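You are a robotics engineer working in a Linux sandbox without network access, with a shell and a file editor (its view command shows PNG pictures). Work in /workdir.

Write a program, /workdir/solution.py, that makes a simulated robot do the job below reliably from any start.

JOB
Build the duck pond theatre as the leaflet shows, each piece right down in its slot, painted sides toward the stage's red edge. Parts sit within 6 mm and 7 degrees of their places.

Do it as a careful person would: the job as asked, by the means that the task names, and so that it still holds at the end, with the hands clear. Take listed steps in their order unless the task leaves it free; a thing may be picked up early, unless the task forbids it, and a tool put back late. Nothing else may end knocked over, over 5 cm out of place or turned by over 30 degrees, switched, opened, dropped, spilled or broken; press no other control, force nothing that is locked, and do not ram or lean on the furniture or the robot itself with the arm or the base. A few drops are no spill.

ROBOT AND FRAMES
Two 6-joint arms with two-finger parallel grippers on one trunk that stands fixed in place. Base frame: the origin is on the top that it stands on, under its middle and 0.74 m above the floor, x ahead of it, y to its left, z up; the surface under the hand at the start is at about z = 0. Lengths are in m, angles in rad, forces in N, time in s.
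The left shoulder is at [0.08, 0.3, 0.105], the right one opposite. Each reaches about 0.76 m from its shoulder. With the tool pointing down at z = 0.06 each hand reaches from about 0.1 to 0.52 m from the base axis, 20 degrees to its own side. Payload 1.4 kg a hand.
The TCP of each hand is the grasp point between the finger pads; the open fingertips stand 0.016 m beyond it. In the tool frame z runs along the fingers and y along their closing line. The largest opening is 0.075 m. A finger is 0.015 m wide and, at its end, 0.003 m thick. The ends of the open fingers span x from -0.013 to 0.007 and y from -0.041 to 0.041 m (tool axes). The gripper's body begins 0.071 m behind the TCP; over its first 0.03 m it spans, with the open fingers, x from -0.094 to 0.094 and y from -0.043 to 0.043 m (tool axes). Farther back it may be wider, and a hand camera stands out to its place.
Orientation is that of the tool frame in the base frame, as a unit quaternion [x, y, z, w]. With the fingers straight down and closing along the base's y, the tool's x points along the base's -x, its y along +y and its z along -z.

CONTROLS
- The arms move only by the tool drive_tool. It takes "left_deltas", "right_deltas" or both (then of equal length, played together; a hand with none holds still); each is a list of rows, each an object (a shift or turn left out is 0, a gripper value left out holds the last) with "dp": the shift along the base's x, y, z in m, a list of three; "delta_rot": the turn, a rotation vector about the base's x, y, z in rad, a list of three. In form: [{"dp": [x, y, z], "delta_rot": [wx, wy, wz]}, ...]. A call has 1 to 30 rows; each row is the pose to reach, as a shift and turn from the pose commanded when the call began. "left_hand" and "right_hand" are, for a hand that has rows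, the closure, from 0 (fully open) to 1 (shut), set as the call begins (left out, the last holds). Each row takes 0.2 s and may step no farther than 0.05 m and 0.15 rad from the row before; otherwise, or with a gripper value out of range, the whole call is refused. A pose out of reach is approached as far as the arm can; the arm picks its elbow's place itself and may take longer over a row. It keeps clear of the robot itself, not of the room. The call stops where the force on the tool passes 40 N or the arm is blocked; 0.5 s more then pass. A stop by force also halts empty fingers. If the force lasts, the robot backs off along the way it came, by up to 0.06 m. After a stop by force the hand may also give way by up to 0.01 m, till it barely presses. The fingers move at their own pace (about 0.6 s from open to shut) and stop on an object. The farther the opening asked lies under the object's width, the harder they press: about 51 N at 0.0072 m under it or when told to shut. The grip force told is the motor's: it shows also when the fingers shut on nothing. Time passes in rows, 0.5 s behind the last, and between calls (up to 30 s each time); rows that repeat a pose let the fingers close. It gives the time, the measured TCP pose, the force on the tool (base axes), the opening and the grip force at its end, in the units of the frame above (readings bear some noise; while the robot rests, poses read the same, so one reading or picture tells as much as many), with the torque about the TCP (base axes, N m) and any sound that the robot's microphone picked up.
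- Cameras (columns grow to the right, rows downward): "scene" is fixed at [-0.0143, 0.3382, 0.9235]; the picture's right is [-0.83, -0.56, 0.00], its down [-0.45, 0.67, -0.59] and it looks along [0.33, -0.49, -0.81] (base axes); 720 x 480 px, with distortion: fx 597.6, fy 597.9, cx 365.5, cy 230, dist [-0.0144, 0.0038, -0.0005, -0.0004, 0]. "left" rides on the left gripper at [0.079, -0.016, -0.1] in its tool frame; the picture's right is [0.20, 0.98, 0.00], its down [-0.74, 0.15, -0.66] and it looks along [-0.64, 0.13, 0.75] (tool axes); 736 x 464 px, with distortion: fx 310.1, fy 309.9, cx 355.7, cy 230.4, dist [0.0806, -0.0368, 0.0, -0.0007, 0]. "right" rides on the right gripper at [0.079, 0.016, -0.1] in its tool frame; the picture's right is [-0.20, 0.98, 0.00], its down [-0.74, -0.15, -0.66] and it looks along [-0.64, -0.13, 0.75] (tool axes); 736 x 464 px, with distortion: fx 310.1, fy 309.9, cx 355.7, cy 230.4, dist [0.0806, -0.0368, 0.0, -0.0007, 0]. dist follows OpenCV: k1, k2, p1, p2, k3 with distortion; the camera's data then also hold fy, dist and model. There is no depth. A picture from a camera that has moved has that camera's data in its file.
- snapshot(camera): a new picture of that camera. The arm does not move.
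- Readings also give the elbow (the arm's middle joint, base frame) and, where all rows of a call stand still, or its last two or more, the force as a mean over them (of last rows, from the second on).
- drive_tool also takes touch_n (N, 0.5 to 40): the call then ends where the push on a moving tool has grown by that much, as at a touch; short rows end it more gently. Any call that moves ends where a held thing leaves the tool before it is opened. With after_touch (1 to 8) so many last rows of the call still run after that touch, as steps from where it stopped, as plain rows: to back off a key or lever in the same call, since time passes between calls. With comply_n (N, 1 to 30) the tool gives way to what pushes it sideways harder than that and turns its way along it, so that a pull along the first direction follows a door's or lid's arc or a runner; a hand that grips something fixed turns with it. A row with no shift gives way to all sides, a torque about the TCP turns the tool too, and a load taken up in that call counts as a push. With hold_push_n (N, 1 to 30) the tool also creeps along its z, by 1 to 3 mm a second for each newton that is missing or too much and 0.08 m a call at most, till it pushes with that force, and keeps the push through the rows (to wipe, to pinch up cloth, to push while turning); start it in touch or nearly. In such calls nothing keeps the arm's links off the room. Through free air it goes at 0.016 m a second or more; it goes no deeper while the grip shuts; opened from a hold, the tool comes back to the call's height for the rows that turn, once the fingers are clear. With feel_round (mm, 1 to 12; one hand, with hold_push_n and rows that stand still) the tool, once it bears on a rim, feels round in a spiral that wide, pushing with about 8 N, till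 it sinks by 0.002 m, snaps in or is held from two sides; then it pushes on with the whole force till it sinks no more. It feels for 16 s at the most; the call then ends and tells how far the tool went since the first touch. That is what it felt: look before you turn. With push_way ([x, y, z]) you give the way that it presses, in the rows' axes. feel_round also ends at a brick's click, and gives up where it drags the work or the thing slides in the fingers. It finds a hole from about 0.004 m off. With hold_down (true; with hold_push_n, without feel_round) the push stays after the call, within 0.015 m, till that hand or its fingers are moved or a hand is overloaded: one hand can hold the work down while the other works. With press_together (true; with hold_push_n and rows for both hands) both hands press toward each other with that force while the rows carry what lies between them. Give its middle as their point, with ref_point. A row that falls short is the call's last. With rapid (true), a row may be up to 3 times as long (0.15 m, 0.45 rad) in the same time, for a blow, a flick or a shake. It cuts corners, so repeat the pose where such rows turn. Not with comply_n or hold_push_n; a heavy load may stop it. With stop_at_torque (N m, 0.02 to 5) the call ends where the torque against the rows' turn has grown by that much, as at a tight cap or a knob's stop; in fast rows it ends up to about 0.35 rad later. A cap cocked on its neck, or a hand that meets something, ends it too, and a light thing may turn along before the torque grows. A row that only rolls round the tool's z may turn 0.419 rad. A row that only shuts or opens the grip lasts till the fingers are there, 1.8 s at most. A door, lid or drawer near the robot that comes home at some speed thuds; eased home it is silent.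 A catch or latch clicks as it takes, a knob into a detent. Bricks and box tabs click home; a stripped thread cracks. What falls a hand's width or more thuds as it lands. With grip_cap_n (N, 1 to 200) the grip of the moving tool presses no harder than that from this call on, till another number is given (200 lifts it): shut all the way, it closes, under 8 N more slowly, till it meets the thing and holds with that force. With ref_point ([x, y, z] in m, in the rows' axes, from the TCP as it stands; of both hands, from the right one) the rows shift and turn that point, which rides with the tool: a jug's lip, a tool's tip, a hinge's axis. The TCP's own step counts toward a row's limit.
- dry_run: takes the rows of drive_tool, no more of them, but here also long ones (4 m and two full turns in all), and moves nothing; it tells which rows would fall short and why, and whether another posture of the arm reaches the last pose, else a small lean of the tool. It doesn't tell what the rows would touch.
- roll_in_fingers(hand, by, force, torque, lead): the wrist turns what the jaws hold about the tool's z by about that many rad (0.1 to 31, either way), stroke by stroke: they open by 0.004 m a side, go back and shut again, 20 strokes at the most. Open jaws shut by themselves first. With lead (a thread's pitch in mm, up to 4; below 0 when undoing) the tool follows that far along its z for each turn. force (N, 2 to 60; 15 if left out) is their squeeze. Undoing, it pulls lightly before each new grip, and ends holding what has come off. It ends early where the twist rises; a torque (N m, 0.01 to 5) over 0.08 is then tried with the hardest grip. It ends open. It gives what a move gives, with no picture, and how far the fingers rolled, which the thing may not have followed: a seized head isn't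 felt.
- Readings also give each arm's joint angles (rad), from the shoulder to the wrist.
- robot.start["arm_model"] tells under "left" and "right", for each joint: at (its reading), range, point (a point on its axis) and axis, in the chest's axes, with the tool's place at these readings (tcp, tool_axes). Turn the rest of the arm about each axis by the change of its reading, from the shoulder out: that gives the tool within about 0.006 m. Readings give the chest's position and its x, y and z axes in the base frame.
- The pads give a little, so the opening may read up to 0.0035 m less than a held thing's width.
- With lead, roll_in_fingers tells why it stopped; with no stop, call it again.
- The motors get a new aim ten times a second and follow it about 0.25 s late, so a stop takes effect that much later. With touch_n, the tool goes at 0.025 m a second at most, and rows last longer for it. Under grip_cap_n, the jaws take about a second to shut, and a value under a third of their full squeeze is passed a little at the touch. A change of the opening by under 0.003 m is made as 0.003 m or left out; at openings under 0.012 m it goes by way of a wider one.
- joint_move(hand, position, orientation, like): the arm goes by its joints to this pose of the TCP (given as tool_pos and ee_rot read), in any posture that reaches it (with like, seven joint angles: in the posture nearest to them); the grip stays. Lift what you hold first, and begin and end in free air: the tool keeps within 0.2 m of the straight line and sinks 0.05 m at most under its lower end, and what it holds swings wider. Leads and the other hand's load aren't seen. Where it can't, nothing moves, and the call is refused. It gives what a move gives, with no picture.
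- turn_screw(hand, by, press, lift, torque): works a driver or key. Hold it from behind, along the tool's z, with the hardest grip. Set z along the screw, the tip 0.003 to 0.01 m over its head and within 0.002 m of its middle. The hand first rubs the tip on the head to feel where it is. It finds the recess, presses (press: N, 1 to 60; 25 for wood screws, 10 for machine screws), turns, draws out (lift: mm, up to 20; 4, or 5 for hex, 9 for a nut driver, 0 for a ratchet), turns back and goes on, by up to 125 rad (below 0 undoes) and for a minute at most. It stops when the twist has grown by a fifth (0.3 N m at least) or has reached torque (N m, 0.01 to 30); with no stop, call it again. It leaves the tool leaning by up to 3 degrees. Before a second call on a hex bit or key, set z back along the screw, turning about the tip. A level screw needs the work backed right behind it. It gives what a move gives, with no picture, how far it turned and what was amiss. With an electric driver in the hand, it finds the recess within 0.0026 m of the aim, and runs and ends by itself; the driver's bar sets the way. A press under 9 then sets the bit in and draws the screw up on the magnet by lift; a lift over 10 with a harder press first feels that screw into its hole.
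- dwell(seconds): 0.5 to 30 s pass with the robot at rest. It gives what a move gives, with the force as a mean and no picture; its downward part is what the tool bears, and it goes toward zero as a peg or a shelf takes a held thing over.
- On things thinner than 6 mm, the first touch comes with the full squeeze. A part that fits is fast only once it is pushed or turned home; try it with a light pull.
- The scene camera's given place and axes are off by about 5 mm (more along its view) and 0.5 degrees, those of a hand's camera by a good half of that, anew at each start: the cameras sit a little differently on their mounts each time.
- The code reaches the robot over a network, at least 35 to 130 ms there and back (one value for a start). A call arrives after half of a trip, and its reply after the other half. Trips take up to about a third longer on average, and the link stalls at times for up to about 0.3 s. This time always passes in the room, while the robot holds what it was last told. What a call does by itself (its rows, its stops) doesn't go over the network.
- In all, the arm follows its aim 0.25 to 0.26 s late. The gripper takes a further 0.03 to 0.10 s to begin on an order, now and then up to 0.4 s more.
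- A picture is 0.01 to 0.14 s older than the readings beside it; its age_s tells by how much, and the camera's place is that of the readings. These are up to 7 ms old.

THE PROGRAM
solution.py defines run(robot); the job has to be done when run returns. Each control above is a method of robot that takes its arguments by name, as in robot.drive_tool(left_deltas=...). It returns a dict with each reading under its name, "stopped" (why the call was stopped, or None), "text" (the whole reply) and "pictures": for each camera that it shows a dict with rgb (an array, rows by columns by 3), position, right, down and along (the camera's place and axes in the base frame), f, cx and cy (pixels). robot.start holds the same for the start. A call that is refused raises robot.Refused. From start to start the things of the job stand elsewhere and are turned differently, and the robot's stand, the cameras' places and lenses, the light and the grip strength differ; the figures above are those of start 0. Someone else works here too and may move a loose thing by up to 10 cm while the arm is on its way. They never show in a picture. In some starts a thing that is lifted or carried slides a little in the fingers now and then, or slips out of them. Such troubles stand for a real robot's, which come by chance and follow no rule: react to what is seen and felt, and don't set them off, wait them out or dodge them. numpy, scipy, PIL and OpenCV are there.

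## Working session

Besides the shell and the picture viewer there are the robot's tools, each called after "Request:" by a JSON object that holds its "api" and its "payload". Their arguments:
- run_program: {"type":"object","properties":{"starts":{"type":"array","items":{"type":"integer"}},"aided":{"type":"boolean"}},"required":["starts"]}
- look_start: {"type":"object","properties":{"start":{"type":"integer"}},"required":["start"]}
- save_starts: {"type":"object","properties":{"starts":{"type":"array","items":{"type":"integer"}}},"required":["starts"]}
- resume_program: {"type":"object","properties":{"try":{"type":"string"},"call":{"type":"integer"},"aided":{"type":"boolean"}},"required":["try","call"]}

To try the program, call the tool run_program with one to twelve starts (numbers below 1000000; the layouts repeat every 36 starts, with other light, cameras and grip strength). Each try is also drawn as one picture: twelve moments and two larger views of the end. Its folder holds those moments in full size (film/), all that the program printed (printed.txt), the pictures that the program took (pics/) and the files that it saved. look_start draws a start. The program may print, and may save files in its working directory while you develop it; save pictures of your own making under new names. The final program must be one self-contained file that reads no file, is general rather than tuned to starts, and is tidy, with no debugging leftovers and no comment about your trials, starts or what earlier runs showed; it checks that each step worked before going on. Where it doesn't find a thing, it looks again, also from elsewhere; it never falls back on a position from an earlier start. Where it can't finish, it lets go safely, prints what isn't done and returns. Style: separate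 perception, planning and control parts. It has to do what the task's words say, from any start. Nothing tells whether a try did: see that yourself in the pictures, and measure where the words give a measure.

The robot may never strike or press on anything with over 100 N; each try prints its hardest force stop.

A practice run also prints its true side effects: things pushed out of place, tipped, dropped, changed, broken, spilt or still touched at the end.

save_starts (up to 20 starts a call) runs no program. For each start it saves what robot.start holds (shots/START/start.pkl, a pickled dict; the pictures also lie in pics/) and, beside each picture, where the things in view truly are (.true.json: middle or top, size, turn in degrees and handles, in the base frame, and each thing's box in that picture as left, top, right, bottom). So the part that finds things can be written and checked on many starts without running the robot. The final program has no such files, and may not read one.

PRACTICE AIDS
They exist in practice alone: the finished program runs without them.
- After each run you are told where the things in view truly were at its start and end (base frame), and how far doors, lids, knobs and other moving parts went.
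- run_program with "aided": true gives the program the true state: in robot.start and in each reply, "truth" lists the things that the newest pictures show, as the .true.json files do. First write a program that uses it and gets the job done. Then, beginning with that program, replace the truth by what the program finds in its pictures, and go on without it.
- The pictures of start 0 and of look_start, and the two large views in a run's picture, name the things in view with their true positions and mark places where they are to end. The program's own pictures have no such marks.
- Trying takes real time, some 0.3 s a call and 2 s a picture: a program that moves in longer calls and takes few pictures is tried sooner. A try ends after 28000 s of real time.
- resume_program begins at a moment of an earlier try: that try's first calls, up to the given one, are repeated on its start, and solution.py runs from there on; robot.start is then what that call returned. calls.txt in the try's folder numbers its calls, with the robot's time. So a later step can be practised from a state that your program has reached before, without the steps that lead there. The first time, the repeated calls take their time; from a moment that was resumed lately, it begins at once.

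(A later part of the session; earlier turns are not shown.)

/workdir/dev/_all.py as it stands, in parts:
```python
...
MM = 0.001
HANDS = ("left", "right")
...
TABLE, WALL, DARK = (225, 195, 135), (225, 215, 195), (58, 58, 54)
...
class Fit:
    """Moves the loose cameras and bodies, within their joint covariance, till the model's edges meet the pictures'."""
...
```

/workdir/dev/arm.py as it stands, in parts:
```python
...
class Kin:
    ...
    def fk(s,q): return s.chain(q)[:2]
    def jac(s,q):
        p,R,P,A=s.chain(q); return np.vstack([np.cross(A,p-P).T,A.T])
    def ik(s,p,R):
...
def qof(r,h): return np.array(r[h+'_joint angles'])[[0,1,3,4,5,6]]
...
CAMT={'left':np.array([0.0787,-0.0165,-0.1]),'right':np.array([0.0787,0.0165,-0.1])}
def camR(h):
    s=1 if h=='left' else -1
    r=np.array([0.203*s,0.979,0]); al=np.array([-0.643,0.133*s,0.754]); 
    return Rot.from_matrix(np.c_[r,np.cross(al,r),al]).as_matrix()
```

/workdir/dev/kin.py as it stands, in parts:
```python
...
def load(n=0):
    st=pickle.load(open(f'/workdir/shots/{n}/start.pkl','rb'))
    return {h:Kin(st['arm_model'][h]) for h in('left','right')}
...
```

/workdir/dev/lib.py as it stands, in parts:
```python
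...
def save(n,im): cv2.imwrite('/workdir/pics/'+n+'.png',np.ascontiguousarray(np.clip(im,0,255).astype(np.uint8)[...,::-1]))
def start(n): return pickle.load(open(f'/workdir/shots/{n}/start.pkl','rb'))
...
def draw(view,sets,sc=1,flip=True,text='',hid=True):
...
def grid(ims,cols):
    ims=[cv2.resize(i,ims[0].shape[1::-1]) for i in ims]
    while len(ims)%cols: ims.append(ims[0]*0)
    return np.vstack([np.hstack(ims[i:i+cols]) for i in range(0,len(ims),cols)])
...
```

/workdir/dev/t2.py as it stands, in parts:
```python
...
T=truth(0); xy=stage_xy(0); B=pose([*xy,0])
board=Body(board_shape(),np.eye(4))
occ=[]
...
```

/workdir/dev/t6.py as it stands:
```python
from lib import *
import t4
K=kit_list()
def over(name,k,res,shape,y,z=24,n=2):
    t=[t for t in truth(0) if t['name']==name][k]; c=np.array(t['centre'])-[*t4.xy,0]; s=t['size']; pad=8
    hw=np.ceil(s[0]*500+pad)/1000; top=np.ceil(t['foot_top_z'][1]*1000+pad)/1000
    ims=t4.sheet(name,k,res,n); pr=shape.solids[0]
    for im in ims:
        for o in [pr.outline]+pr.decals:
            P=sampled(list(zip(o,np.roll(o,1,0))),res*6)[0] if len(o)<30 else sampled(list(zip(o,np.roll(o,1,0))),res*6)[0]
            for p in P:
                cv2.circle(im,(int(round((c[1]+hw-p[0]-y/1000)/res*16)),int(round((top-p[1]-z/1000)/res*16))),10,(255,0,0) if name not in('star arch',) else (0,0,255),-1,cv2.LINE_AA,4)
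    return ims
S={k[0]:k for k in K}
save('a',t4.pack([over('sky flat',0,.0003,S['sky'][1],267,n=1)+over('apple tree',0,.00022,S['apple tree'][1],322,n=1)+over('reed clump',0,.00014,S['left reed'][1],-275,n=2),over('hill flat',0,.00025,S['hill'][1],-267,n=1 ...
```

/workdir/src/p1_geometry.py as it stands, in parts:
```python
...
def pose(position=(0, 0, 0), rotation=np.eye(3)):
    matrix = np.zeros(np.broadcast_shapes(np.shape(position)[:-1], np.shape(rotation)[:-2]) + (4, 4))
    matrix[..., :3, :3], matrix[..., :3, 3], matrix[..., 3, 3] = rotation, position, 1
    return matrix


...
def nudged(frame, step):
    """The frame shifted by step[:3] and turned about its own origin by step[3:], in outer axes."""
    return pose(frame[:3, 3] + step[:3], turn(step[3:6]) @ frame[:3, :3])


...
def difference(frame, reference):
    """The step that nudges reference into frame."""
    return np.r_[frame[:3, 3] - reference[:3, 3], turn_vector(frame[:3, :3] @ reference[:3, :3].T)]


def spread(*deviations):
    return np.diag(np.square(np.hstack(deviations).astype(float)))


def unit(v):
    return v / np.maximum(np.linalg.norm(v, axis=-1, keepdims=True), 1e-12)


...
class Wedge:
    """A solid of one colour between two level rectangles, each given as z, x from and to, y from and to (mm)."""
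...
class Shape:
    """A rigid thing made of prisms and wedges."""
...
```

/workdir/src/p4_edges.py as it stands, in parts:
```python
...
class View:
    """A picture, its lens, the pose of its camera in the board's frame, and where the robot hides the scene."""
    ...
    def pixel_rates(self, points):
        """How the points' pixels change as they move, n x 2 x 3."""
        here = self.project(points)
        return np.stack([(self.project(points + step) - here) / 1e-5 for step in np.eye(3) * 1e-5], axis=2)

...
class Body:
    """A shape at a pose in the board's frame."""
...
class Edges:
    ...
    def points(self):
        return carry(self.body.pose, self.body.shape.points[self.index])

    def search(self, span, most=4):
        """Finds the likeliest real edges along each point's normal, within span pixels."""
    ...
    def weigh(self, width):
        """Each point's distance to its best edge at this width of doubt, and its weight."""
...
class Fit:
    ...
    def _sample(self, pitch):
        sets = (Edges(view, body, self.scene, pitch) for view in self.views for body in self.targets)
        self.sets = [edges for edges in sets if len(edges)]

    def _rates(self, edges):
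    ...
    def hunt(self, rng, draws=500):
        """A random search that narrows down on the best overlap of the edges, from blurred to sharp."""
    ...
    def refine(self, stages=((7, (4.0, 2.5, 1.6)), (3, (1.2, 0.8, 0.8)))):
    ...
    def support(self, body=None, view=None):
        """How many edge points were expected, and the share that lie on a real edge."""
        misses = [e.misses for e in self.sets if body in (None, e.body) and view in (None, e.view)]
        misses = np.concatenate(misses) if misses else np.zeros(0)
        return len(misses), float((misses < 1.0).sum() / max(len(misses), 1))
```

View /workdir/pics/a.png

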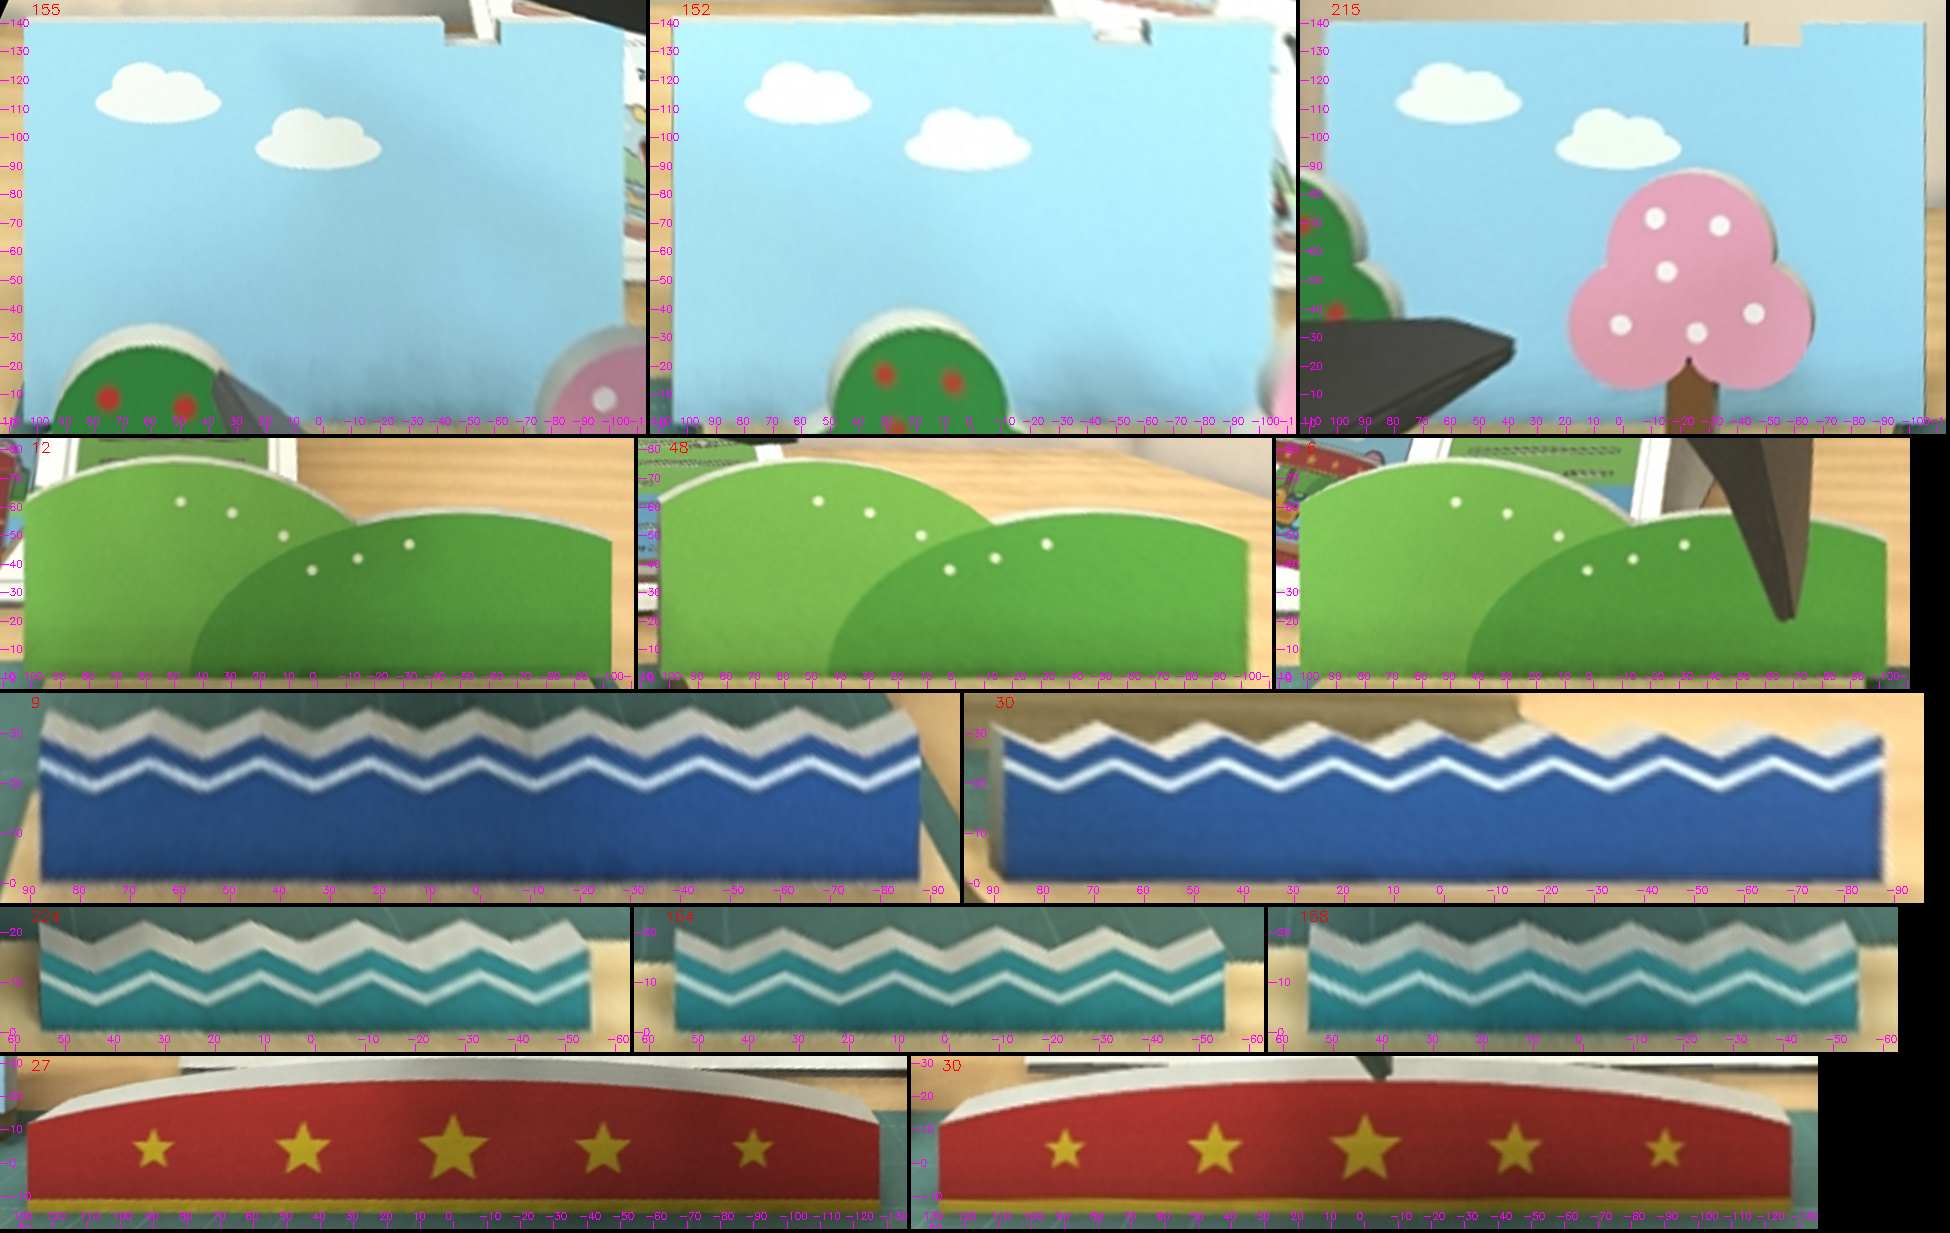

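```bash
cd /workdir/dev; sed -i 's/board_shape()/board_shape([k[3] for k in kit_list() if k[3]])/' t2.py; python t6.py && echo ok
```

```text
ok
```

View /workdir/pics/a.png

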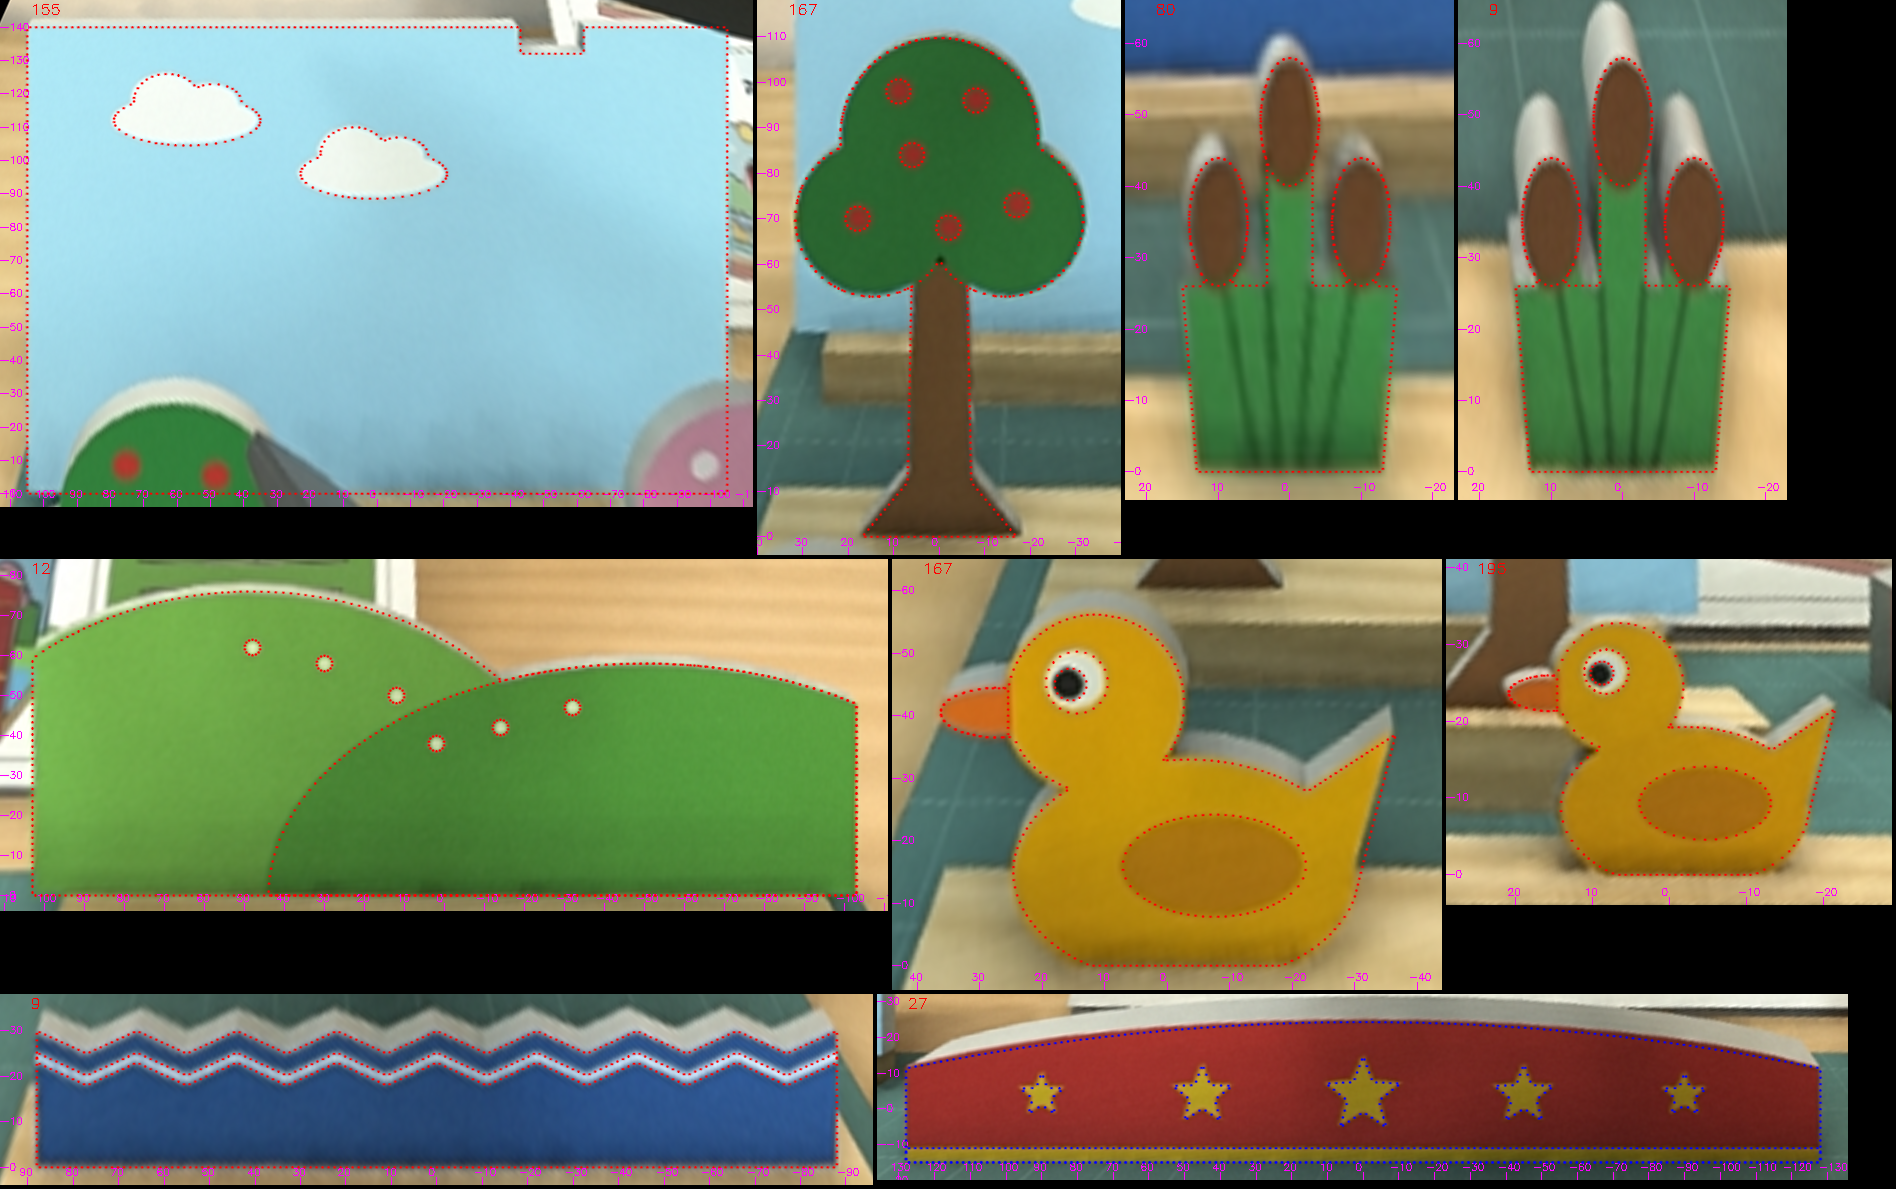

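```bash
cd /workdir/dev; cat > t7.py <<'EOF'
from lib import *
import arm as A
par=dict(z1=-2.1,z2=-48.2,xb0=-1.03,xf0=5.01,yo0=2.5,xb1=-12.02,xf1=7.03,yo1=6.01,xb2=-62.1,xf2=7.04,yi2=2.02,yo2=24.03,yi1=0.1,yi0=0.0,zm=11.1,xbm=-7.,xfm=7.,yom=3.5)
def build(p,s):
    L=[(16,p['xb0'],p['xf0'],s*p['yi0'],s*p['yo0']),(p['zm'],p['xbm'],p['xfm'],s*p['yi0'],s*p['yom']),(p['z1'],p['xb1'],p['xf1'],s*p['yi1'],s*p['yo1']),(p['z2'],p['xb2'],p['xf2'],s*p['yi2'],s*p['yo2'])]
    sh=Shape([Wedge(a,b,DARK) for a,b in zip(L,L[1:])]); return sh
def view(pic,r,h):
    v=View(pic); T=pose(r[h+'_tool_pos'],Rotation.from_quat(r[h+'_ee_rot']).as_matrix()); v.pose=pose(A.CAMT[h],A.camR(h)); v.gap=r[h+'_finger_gap']; v.h=h; return v
G=[]
L=[e for e in pickle.load(open('/workdir/runs/007_start0/log.pkl','rb')) if e['kind']=='pic'][:8]
for h in HANDS: G.append([view(e['pic'],e['r'],h) for e in L if e['h']==h])
for n in range(1,36):
    if n in(17,18): continue
    s=start(n)
    for h in HANDS: G.append([view(s['pictures'][h],s,h)])
Shape.SPACING=0.8*MM
import builtins
_s=sampled
def fixed(lines,spacing):
    n=24; return np.vstack([a+(b-a)*((np.arange(n)+.5)/n)[:,None] for a,b in lines]),np.vstack([np.tile(unit(b-a),(n,1)) for a,b in lines])
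import lib; lib.sampled=fixed
names=[k for k in par if k not in('yi0',)]; rng=np.random.default_rng(0); C=spread([.003]*3,[.005]*3); N0=[g[0].pose.copy() for g in G]
for it in range(8):
    sh={s:build(par,s) for s in(1,-1)}; D={}
    for s in sh:
        D[s]=np.stack([(build({**par,k:par[k]+1e-4},s).points-sh[s].points)/1e-4 for k in names],2)
    n=len(names); H=np.eye(n)/3**2; g=np.zeros(n); sup=[]; ims=[]; offs=[]
    for gi,grp in enumerate(G):
        Hc=np.linalg.inv(C); gc=-Hc@difference(grp[0].pose,N0[gi]); Hcp=np.zeros((6,n))
        for v in grp:
            B=[Body(sh[s],pose([0,s*v.gap/2,0])) for s in(1,-1)]
            v.pose=grp[0].pose.copy()
            f=Fit([v],B,B,[v],C if v is grp[0] else C*1e-6)
            if it==0 and v is grp[0]: f.hunt(rng); f.refine(); gc=-Hc@difference(v.pose,N0[gi])
            p=v.pose.copy(); f=Fit([v],B,B,[v],np.eye(6)*1e-13); f._sample(3.0); f.root=np.eye(6)
            for e in f.sets:
                e.search(8 if it<4 else 3); gaps,w=e.weigh(5. if it<3 else 2. if it<6 else 1.); w=w*(6 if len(grp)>1 else 1)*0.3
                Jc=np.einsum('nc,ncp->np',e.normals,f._rates(e)); Jp=np.einsum('nc,ncd,ndp->np',e.normals,v.pixel_rates(e.points()),D[1 if e.body is B[0] else -1][e.index])
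                Hc=Hc+(Jc.T*w)@Jc; gc=gc+(Jc.T*w)@gaps; Hcp+=(Jc.T*w)@Jp; H+=(Jp.T*w)@Jp; g+=(Jp.T*w)@gaps
            sup.append(f.support()[1])
            if it==7 and len(ims)<12: ims.append(draw(v,f.sets,2)[:620,200:1250])
        K=np.linalg.solve(Hc,Hcp); H-=Hcp.T@K; g-=K.T@gc; grp[0].K=K; grp[0].d=np.linalg.solve(Hc,gc)
    d=np.linalg.solve(H,g)
    for k,x in zip(names,d): par[k]+=x
    for gi,grp in enumerate(G): grp[0].pose=nudged(grp[0].pose,grp[0].d-grp[0].K@d); offs.append(difference(grp[0].pose,N0[gi]))
    print(it,'%.2f'%np.mean(sup),np.abs(d).max().round(2),np.mean(offs,0)*1000,np.std(offs,0)*1000)
print({k:round(float(v),2) for k,v in par.items()}); print(np.array(offs[:2])*1000)
for i in(0,1): print(np.mean(offs[i::2],0)*1000)
save('a',cv2.resize(grid([ims[i] for i in(0,2,3,5,7,9)],2),None,fx=.7,fy=.7,interpolation=cv2.INTER_AREA))
EOF
python t7.py
```

```text
0 0.36 4.53 [ 0.0901  0.0135  0.5945 -1.1858  0.5525 -0.7232] [2.1166 1.7652 2.4407 3.7168 3.8068 2.3547]
1 0.59 1.07 [-0.0028  0.028   0.7213 -0.9605 -1.3695 -0.8188] [2.1108 1.7167 2.5134 3.2781 3.3838 2.7398]
2 0.67 0.97 [-0.0232  0.1022  0.8363 -0.5556 -1.6143 -0.584 ] [2.0916 1.697  2.5837 3.2288 2.868  3.2189]
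3 0.73 6.77 [-0.0014  0.165   0.8214 -0.1822 -0.6757 -0.3772] [2.0672 1.7231 2.5378 2.3275 2.331  2.7592]
4 0.59 0.53 [ 0.0053  0.1748  0.8558 -0.077  -0.4615 -0.3766] [2.0656 1.7348 2.5267 2.1314 2.1104 2.5416]
5 0.60 0.52 [ 0.0046  0.1697  0.9909 -0.0967 -0.575  -0.4144] [2.0661 1.7355 2.5384 2.2451 1.9502 2.46  ]
6 0.60 0.47 [ 0.008   0.1654  0.7861 -0.1073 -0.0281 -0.4385] [2.0732 1.744  2.5153 2.085  1.5584 2.1726]
7 0.60 0.45 [ 0.0049  0.1641  0.8417 -0.1262 -0.1024 -0.4413] [2.0755 1.7497 2.5128 2.0611 1.4368 2.1424]
{'z1': 3.72, 'z2': -47.42, 'xb0': -1.67, 'xf0': 6.14, 'yo0': 8.26, 'xb1': -16.19, 'xf1': 3.08, 'yo1': 6.52, 'xb2': -61.53, 'xf2': 6.56, 'yi2': 2.96, 'yo2': 22.22, 'yi1': 0.04, 'yi0': 0.0, 'zm': 15.98, 'xbm': -4.44, 'xfm': 6.18, 'yom': 2.87}
[[-2.2148 -1.822   0.9054 -8.8807 -3.4793 -3.2161]
 [-1.436  -1.8967  2.3683 -0.8272 -0.091   5.7875]]
[-0.1372  0.238   0.885  -0.5207  0.0636 -0.6512]
[ 0.1471  0.0903  0.7984  0.2684 -0.2683 -0.2315]
```

View /workdir/pics/a.png

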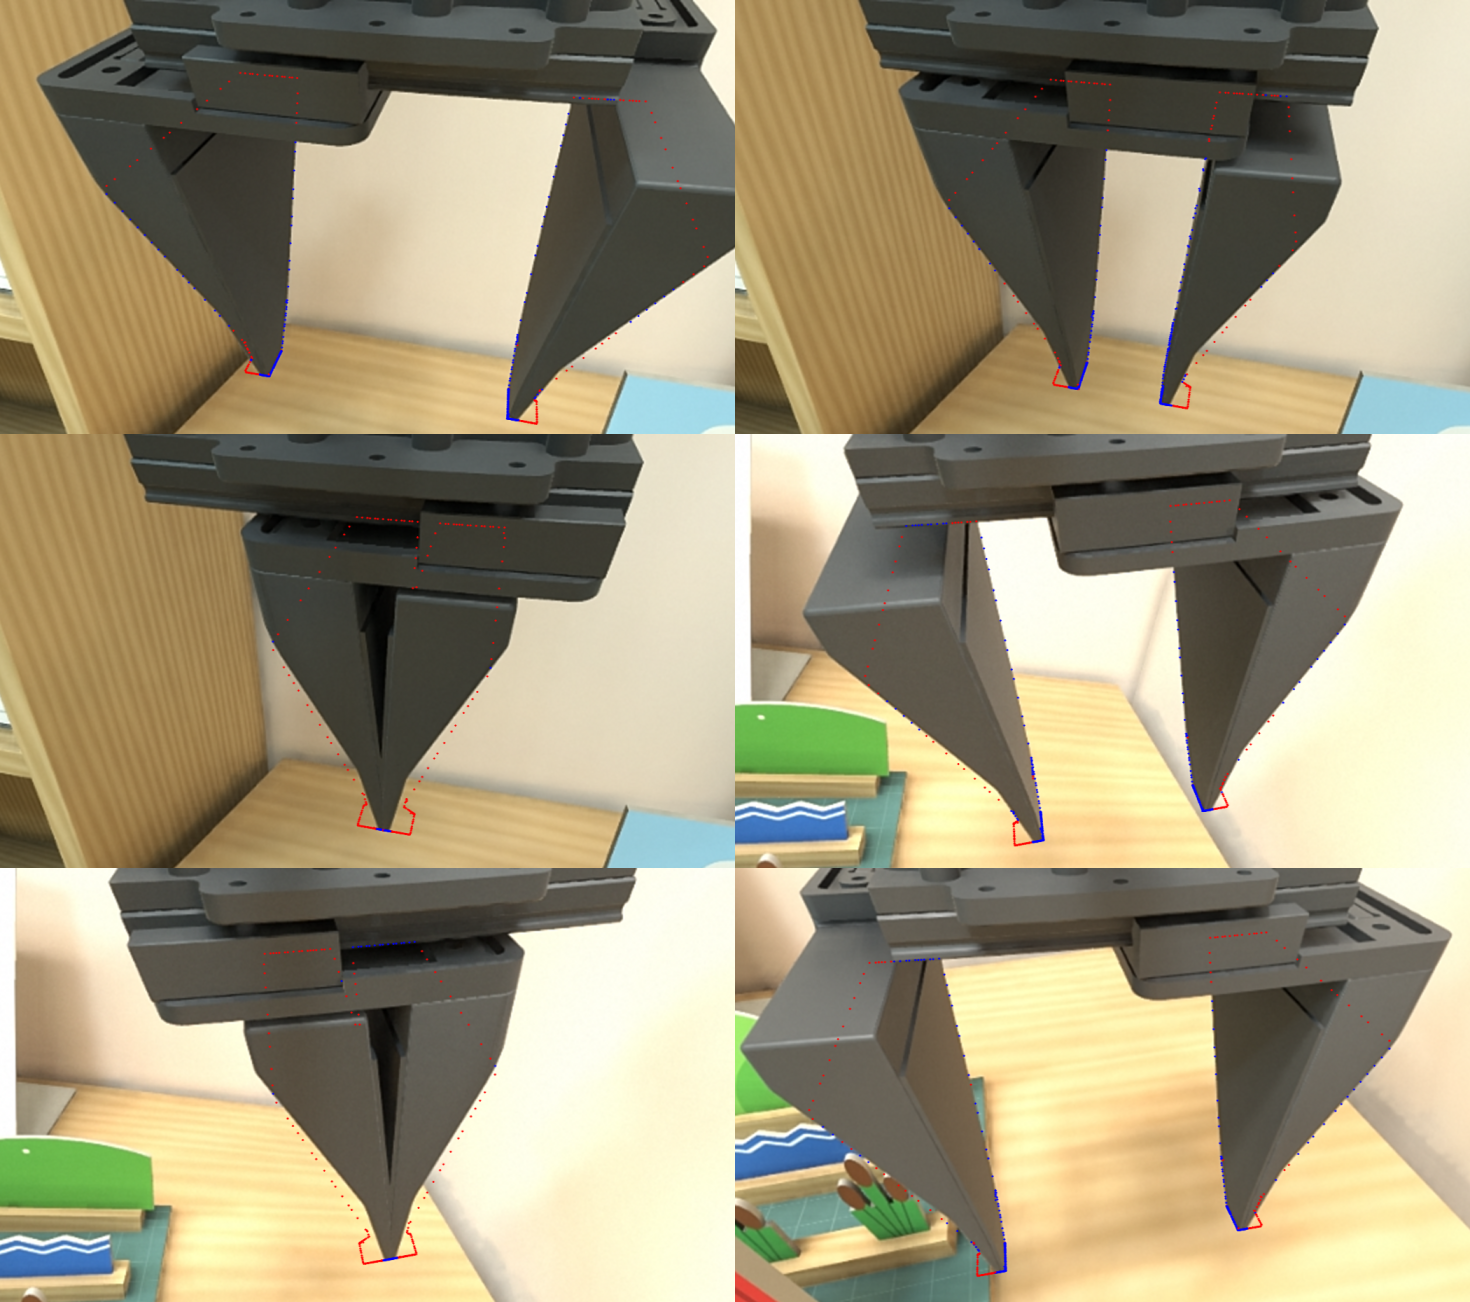

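```bash
cd /workdir/dev; python - <<'EOF'
s=open('t7.py').read()
s=s.replace(s.split('\n')[2],"par=dict(z1=-7.,z2=-47.,xb0=-4.4,xf0=6.1,yo0=2.2,xb1=-25.,xf1=6.3,yo1=5.5,xb2=-61.5,xf2=6.5,yi2=2.9,yo2=22.2,yi1=0.6,yi0=0.0,zm=4.,xbm=-15.8,xfm=6.2,yom=3.8)")
s=s.replace("not in('yi0',)","not in('yi0','zm','xf1','xfm','yom')").replace("p['xfm'],s*p['yi0'],s*p['yom']","p['xf0'],s*p['yi0'],s*(p['yo0']+(p['yo1']-p['yo0'])*(16-p['zm'])/(16-p['z1']))").replace("p['xf1']","p['xf0']")
s=s.replace("Fit([v],B,B,","Fit([v],B,B+[RAIL],").replace("G=[]\n","G=[]; RAIL=Body(Shape([Wedge((-57,-94,10,-70,70),(-95,-94,10,-70,70),DARK)]),np.eye(4))\n").replace("e.search(8 if it<4 else 3); gaps,w=e.weigh(5. if it<3","e.search(5 if it<4 else 3); gaps,w=e.weigh(3. if it<3")
s=s.replace("for i in(0,2,3,5,7,9)],2),None,fx=.7,fy=.7","for i in(0,2,7,9)],2),None,fx=.7,fy=.7")
open('t7.py','w').write(s)
EOF
python t7.py
```

```text
0 0.66 1.52 [ 0.0003  0.173   0.8235 -0.1821  0.4635 -0.2639] [2.0518 1.7599 2.5142 2.1046 1.7618 1.9097]
1 0.77 1.16 [ 0.0102  0.1817  0.7997 -0.1224  0.7334 -0.2607] [2.0468 1.7739 2.5109 2.2644 1.9168 2.0205]
2 0.82 0.69 [ 0.0029  0.1898  0.7785 -0.0829  0.6734 -0.2288] [2.0435 1.777  2.5089 2.3857 1.9594 2.0374]
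3 0.82 0.55 [ 0.0097  0.1927  0.7599 -0.0486  0.1645 -0.2298] [2.0474 1.7729 2.4977 2.2459 1.8621 1.8152]
4 0.82 0.33 [ 0.0052  0.2005  0.7343  0.0147 -0.0097 -0.2254] [2.0494 1.7751 2.4939 2.1975 1.8546 1.7935]
5 0.82 0.16 [ 0.0021  0.2015  0.7171  0.0258 -0.0863 -0.2302] [2.0535 1.777  2.4919 2.1699 1.8403 1.7866]
6 0.82 0.26 [ 0.004   0.1984  0.7126  0.0133 -0.3537 -0.2455] [2.0652 1.7724 2.4768 1.8926 1.4703 1.5588]
7 0.82 0.2 [ 0.0024  0.1944  0.7052 -0.0075 -0.3381 -0.2627] [2.0698 1.7718 2.4745 1.8225 1.358  1.5114]
{'z1': -5.69, 'z2': -49.62, 'xb0': -4.42, 'xf0': 6.06, 'yo0': 2.99, 'xb1': -23.7, 'xf1': 6.3, 'yo1': 6.55, 'xb2': -65.53, 'xf2': 6.62, 'yi2': 3.65, 'yo2': 22.9, 'yi1': 0.34, 'yi0': 0.0, 'zm': 4.0, 'xbm': -15.64, 'xfm': 6.2, 'yom': 3.8}
[[-2.2684 -0.8892  0.5085 -3.8157 -2.266   0.965 ]
 [-1.4914 -2.3263  2.1435 -3.1203  0.4647  3.8704]]
[-0.1516  0.3232  0.7204  0.0429 -0.0809 -0.2664]
[ 0.1565  0.0656  0.69   -0.0578 -0.5952 -0.2591]
```

```bash
cd /workdir/dev; cat > t8.py <<'EOF'
from lib import *
import arm as A
for n in range(36):
    if n in(17,18): continue
    s=start(n)
    for h in HANDS:
        p,R=A.Kin(h).fk(A.qof(s,h)); d=np.linalg.norm(p-s[h+'_tool_pos'])
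        if d>0.0015: print(n,h,d)
L=pickle.load(open('/workdir/runs/008_start0/log.pkl','rb'))[:227]
for h in HANDS:
    k=A.Kin(h); X=[];Y=[];DQ=[];Q=[];prev=None
    for e in L:
        if e['h']!=h or e['kind']=='pic': continue
        r=e['r']; q=k.ik(np.array(r[h+'_tool_pos']),Rotation.from_quat(r[h+'_ee_rot']).as_matrix())
        X.append(e['qc']-q); Y.append(k.jac(q).T@np.r_[r[h+'_force'],r[h+'_moment']]); DQ.append(q-prev if prev is not None else q*0); prev=q; Q.append(q)
    X,Y,DQ,Q=map(np.array,(X,Y,DQ,Q))
    for j in range(6):
        c=np.polyfit(X[:,j],Y[:,j],1); up=X[DQ[:,j]>0.05,j]*1000; dn=X[DQ[:,j]<-0.05,j]*1000
        print(h,j,'kp %.1f off %.2f res %.3f'%(c[0],c[1],np.std(Y[:,j]-np.polyval(c,X[:,j]))),'up',np.percentile(up,[10,50,90]).round(1),'dn',np.percentile(dn,[10,50,90]).round(1))
    if h=='right':
        for i in range(3,40): print(i,(X[i]*1000).round(1),(DQ[i]*1000).round(0))
EOF
python t8.py; sed -n 1,20p ../solution.py
```

```text
left 0 kp 1.8 off 0.06 res 0.288 up [-1.   2.8  9.3] dn [-109.7   -5.8   -0. ]
left 1 kp 1.3 off 0.01 res 0.321 up [-91.5  17.5  36.6] dn [-17.3 -11.4 104.7]
left 2 kp -3.3 off -0.04 res 0.713 up [ 4.6 12.2 30.6] dn [-27.  -18.1 -10.6]
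left 3 kp 0.1 off -0.00 res 0.471 up [10.7 19.6 77.3] dn [-51.7 -24.1 -13.3]
left 4 kp -0.5 off -0.02 res 0.117 up [-110.1   24.    40. ] dn [-155.1  -30.5  -20.2]
left 5 kp -0.1 off 0.02 res 0.081 up [-183.3   19.5   32.6] dn [-232.6  -22.3  -14.6]
right 0 kp -0.6 off -0.03 res 0.226 up [ 0.3  4.5 89.4] dn [-163.6  -18.4   31.2]
right 1 kp -0.1 off 0.00 res 0.254 up [-95.1  -6.6  16.4] dn [-121.1  -24.6   -6. ]
right 2 kp -2.2 off 0.12 res 0.539 up [ 13.7  21.3 108. ] dn [-29.3  -4.8  39.3]
right 3 kp -0.5 off 0.04 res 0.328 up [13.7 38.9 82.9] dn [-24.3   6.1 105.3]
right 4 kp 0.2 off -0.01 res 0.134 up [-137.8   21.5   38.7] dn [-156.4  -71.2  -21.3]
right 5 kp -0.1 off -0.02 res 0.053 up [-128.3   22.8   90.8] dn [-181.8  -26.8  -13.5]
3 [  0.2  17.    8.6   3.4 -17.1   8.9] [ -0.   0.   0.   1. -13.   8.]
4 [  1.4 -15.  -11.   12.8 -25.7  19.4] [ 369.    2.   -1.  240. -269.  266.]
5 [  0.5 -13.8 -11.    4.2 -19.8  10.1] [ 1. -1.  0.  9. -6.  9.]
6 [  2.   -7.6  15.1 -25.9 -17.  -24.6] [  22. -420.  300. -249.   -8. -281.]
7 [  2.7  -9.   16.5 -15.6 -15.1  -9.5] [ -1.   1.  -1. -10.  -2. -15.]
8 [  4.5   6.8  11.6   9.1 -19.6  21. ] [394. 216. 216.  12. -86. 248.]
9 [  4.3   6.9  10.5   9.1 -18.8  10.4] [ 0. -0.  1. -0. -1. 11.]
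10 [  6.5 -13.5  15.9 -33.5  23.8  36.4] [  17. -292.  269. -291.  187.  450.]
11 [  6.  -12.8  10.5  -9.   14.7   7.6] [  1.  -1.   5. -24.   9.  29.]
12 [ 10.2  -9.6  16.8 -24.3 -13.3  22.8] [ 136. -152.   73.  -20.   -8.   99.]
13 [ 10.3  -8.2  13.5 -17.7 -11.3  12.9] [-0. -1.  3. -7. -2. 10.]
14 [  6.   -5.6 -21.  -13.4  20.1 -17.5] [ 418.  -86.  -17.  -34.   64. -117.]
15 [  5.5  -5.6 -20.2 -13.5  13.4  -9.3] [ 0.  0. -1.  0.  7. -8.]
16 [ -5.   19.5 -32.7 -16.2  35.3  10.5] [ -56.  425. -236. -270.  763.   77.]
17 [ -4.6  18.6 -28.  -12.4  13.    8.3] [-0.  1. -5. -4. 22.  2.]
18 [  1.9  -7.2 -21.6  42.6  -9.9  25.9] [ 70. -73. -95. 384.  -5. 287.]
19 [  1.8  -7.7 -20.2  12.   -9.2   4.8] [ 0.  0. -1. 31. -1. 21.]
20 [  3.2  10.8 -18.9  23.6  21.5 -20.9] [  73.  128.  -75.  494.  110. -267.]
21 [  5.1  12.4 -16.5   8.8  18.4 -10.9] [ -2.  -2.  -2.  15.   3. -10.]
22 [ -0.8  13.2 -17.7 -17.9 -29.4 -11.9] [  -4.  216. -175. -296. -487.  -72.]
23 [ -0.6  13.9 -17.9  -8.4  -7.   -8.6] [ -0.  -1.   0.  -9. -22.  -3.]
24 [ -4.4 -21.3  19.1 -17.    4.5 -27.9] [ -11. -102.  154. -129.    3. -516.]
25 [ -3.8 -18.8  14.1 -10.8   4.5  -8.4] [ -1.  -2.   5.  -6.  -0. -19.]
26 [  8.8  -1.2 -11.5  29.8  19.4  22.8] [  58. -398. -206.  358.  160.  175.]
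27 [  6.5  -1.1 -11.7  16.1  10.1  13.1] [ 2. -0.  0. 14.  9. 10.]
28 [  0.6  11.3 -22.7  -4.1  29.2 -20.1] [ 552.  430.  -23. -111.  454. -384.]
29 [  0.8  11.5 -22.8  -1.4  12.8  -9.1] [ -0.  -0.   0.  -3.  16. -11.]
30 [ 3.5  6.3 20.3 -3.6 24.7 30.6] [-663.  344.  136.  -46.  360.  663.]
31 [ 5.1  6.2 17.2 -2.8 15.8 16.6] [-2.  0.  3. -1.  9. 14.]
32 [  73.1 -111.5   78.    21.4  -66.2   53.2] [ 448. -641.  434.   91. -304.  268.]
33 [  74.2 -108.5   76.4   22.5  -62.7   52.7] [-1. -3.  2. -1. -4.  0.]
34 [  92.2 -127.8   72.5   32.5   28.9   94.8] [-175.  -98.  -13.  -82.  244.  500.]
35 [  92.5 -128.8   73.4   34.2   18.2   74. ] [-0.  1. -1. -2. 11. 21.]
36 [  92.9 -128.9   73.9   34.3   18.2   74.6] [-0.  0. -0. -0. -0. -1.]
37 [  93.5 -126.6   73.3   36.1   18.3   74.7] [-1. -2.  1. -2. -0. -0.]
38 [ 89.8 -84.1  84.7  31.5  40.9 118.2] [-12. 160.  -3. -23. 148. 351.]
39 [ 90.8 -89.6  89.8  26.8  31.8  89.2] [-1.  5. -5.  5.  9. 29.]
import sys; sys.path.insert(0,'/workdir/dev')
from arm import *
def run(robot):
  log=[]
  try:
    plan=pickle.load(open('/workdir/dev/views0.pkl','rb'))
    A={h:Arm(robot,h,log) for h in plan}
    for h,a in A.items():
        a.jgo(plan[h][0][0]); a.sync(plan[h][0][0])
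    for h,a in A.items():
        for q,tag in plan[h][1:]:
            a.jgo(q)
            if tag: a.rows([a.qc]); a.snap(tag=tag)
  finally:
    pickle.dump(log,open('log.pkl','wb'))
```

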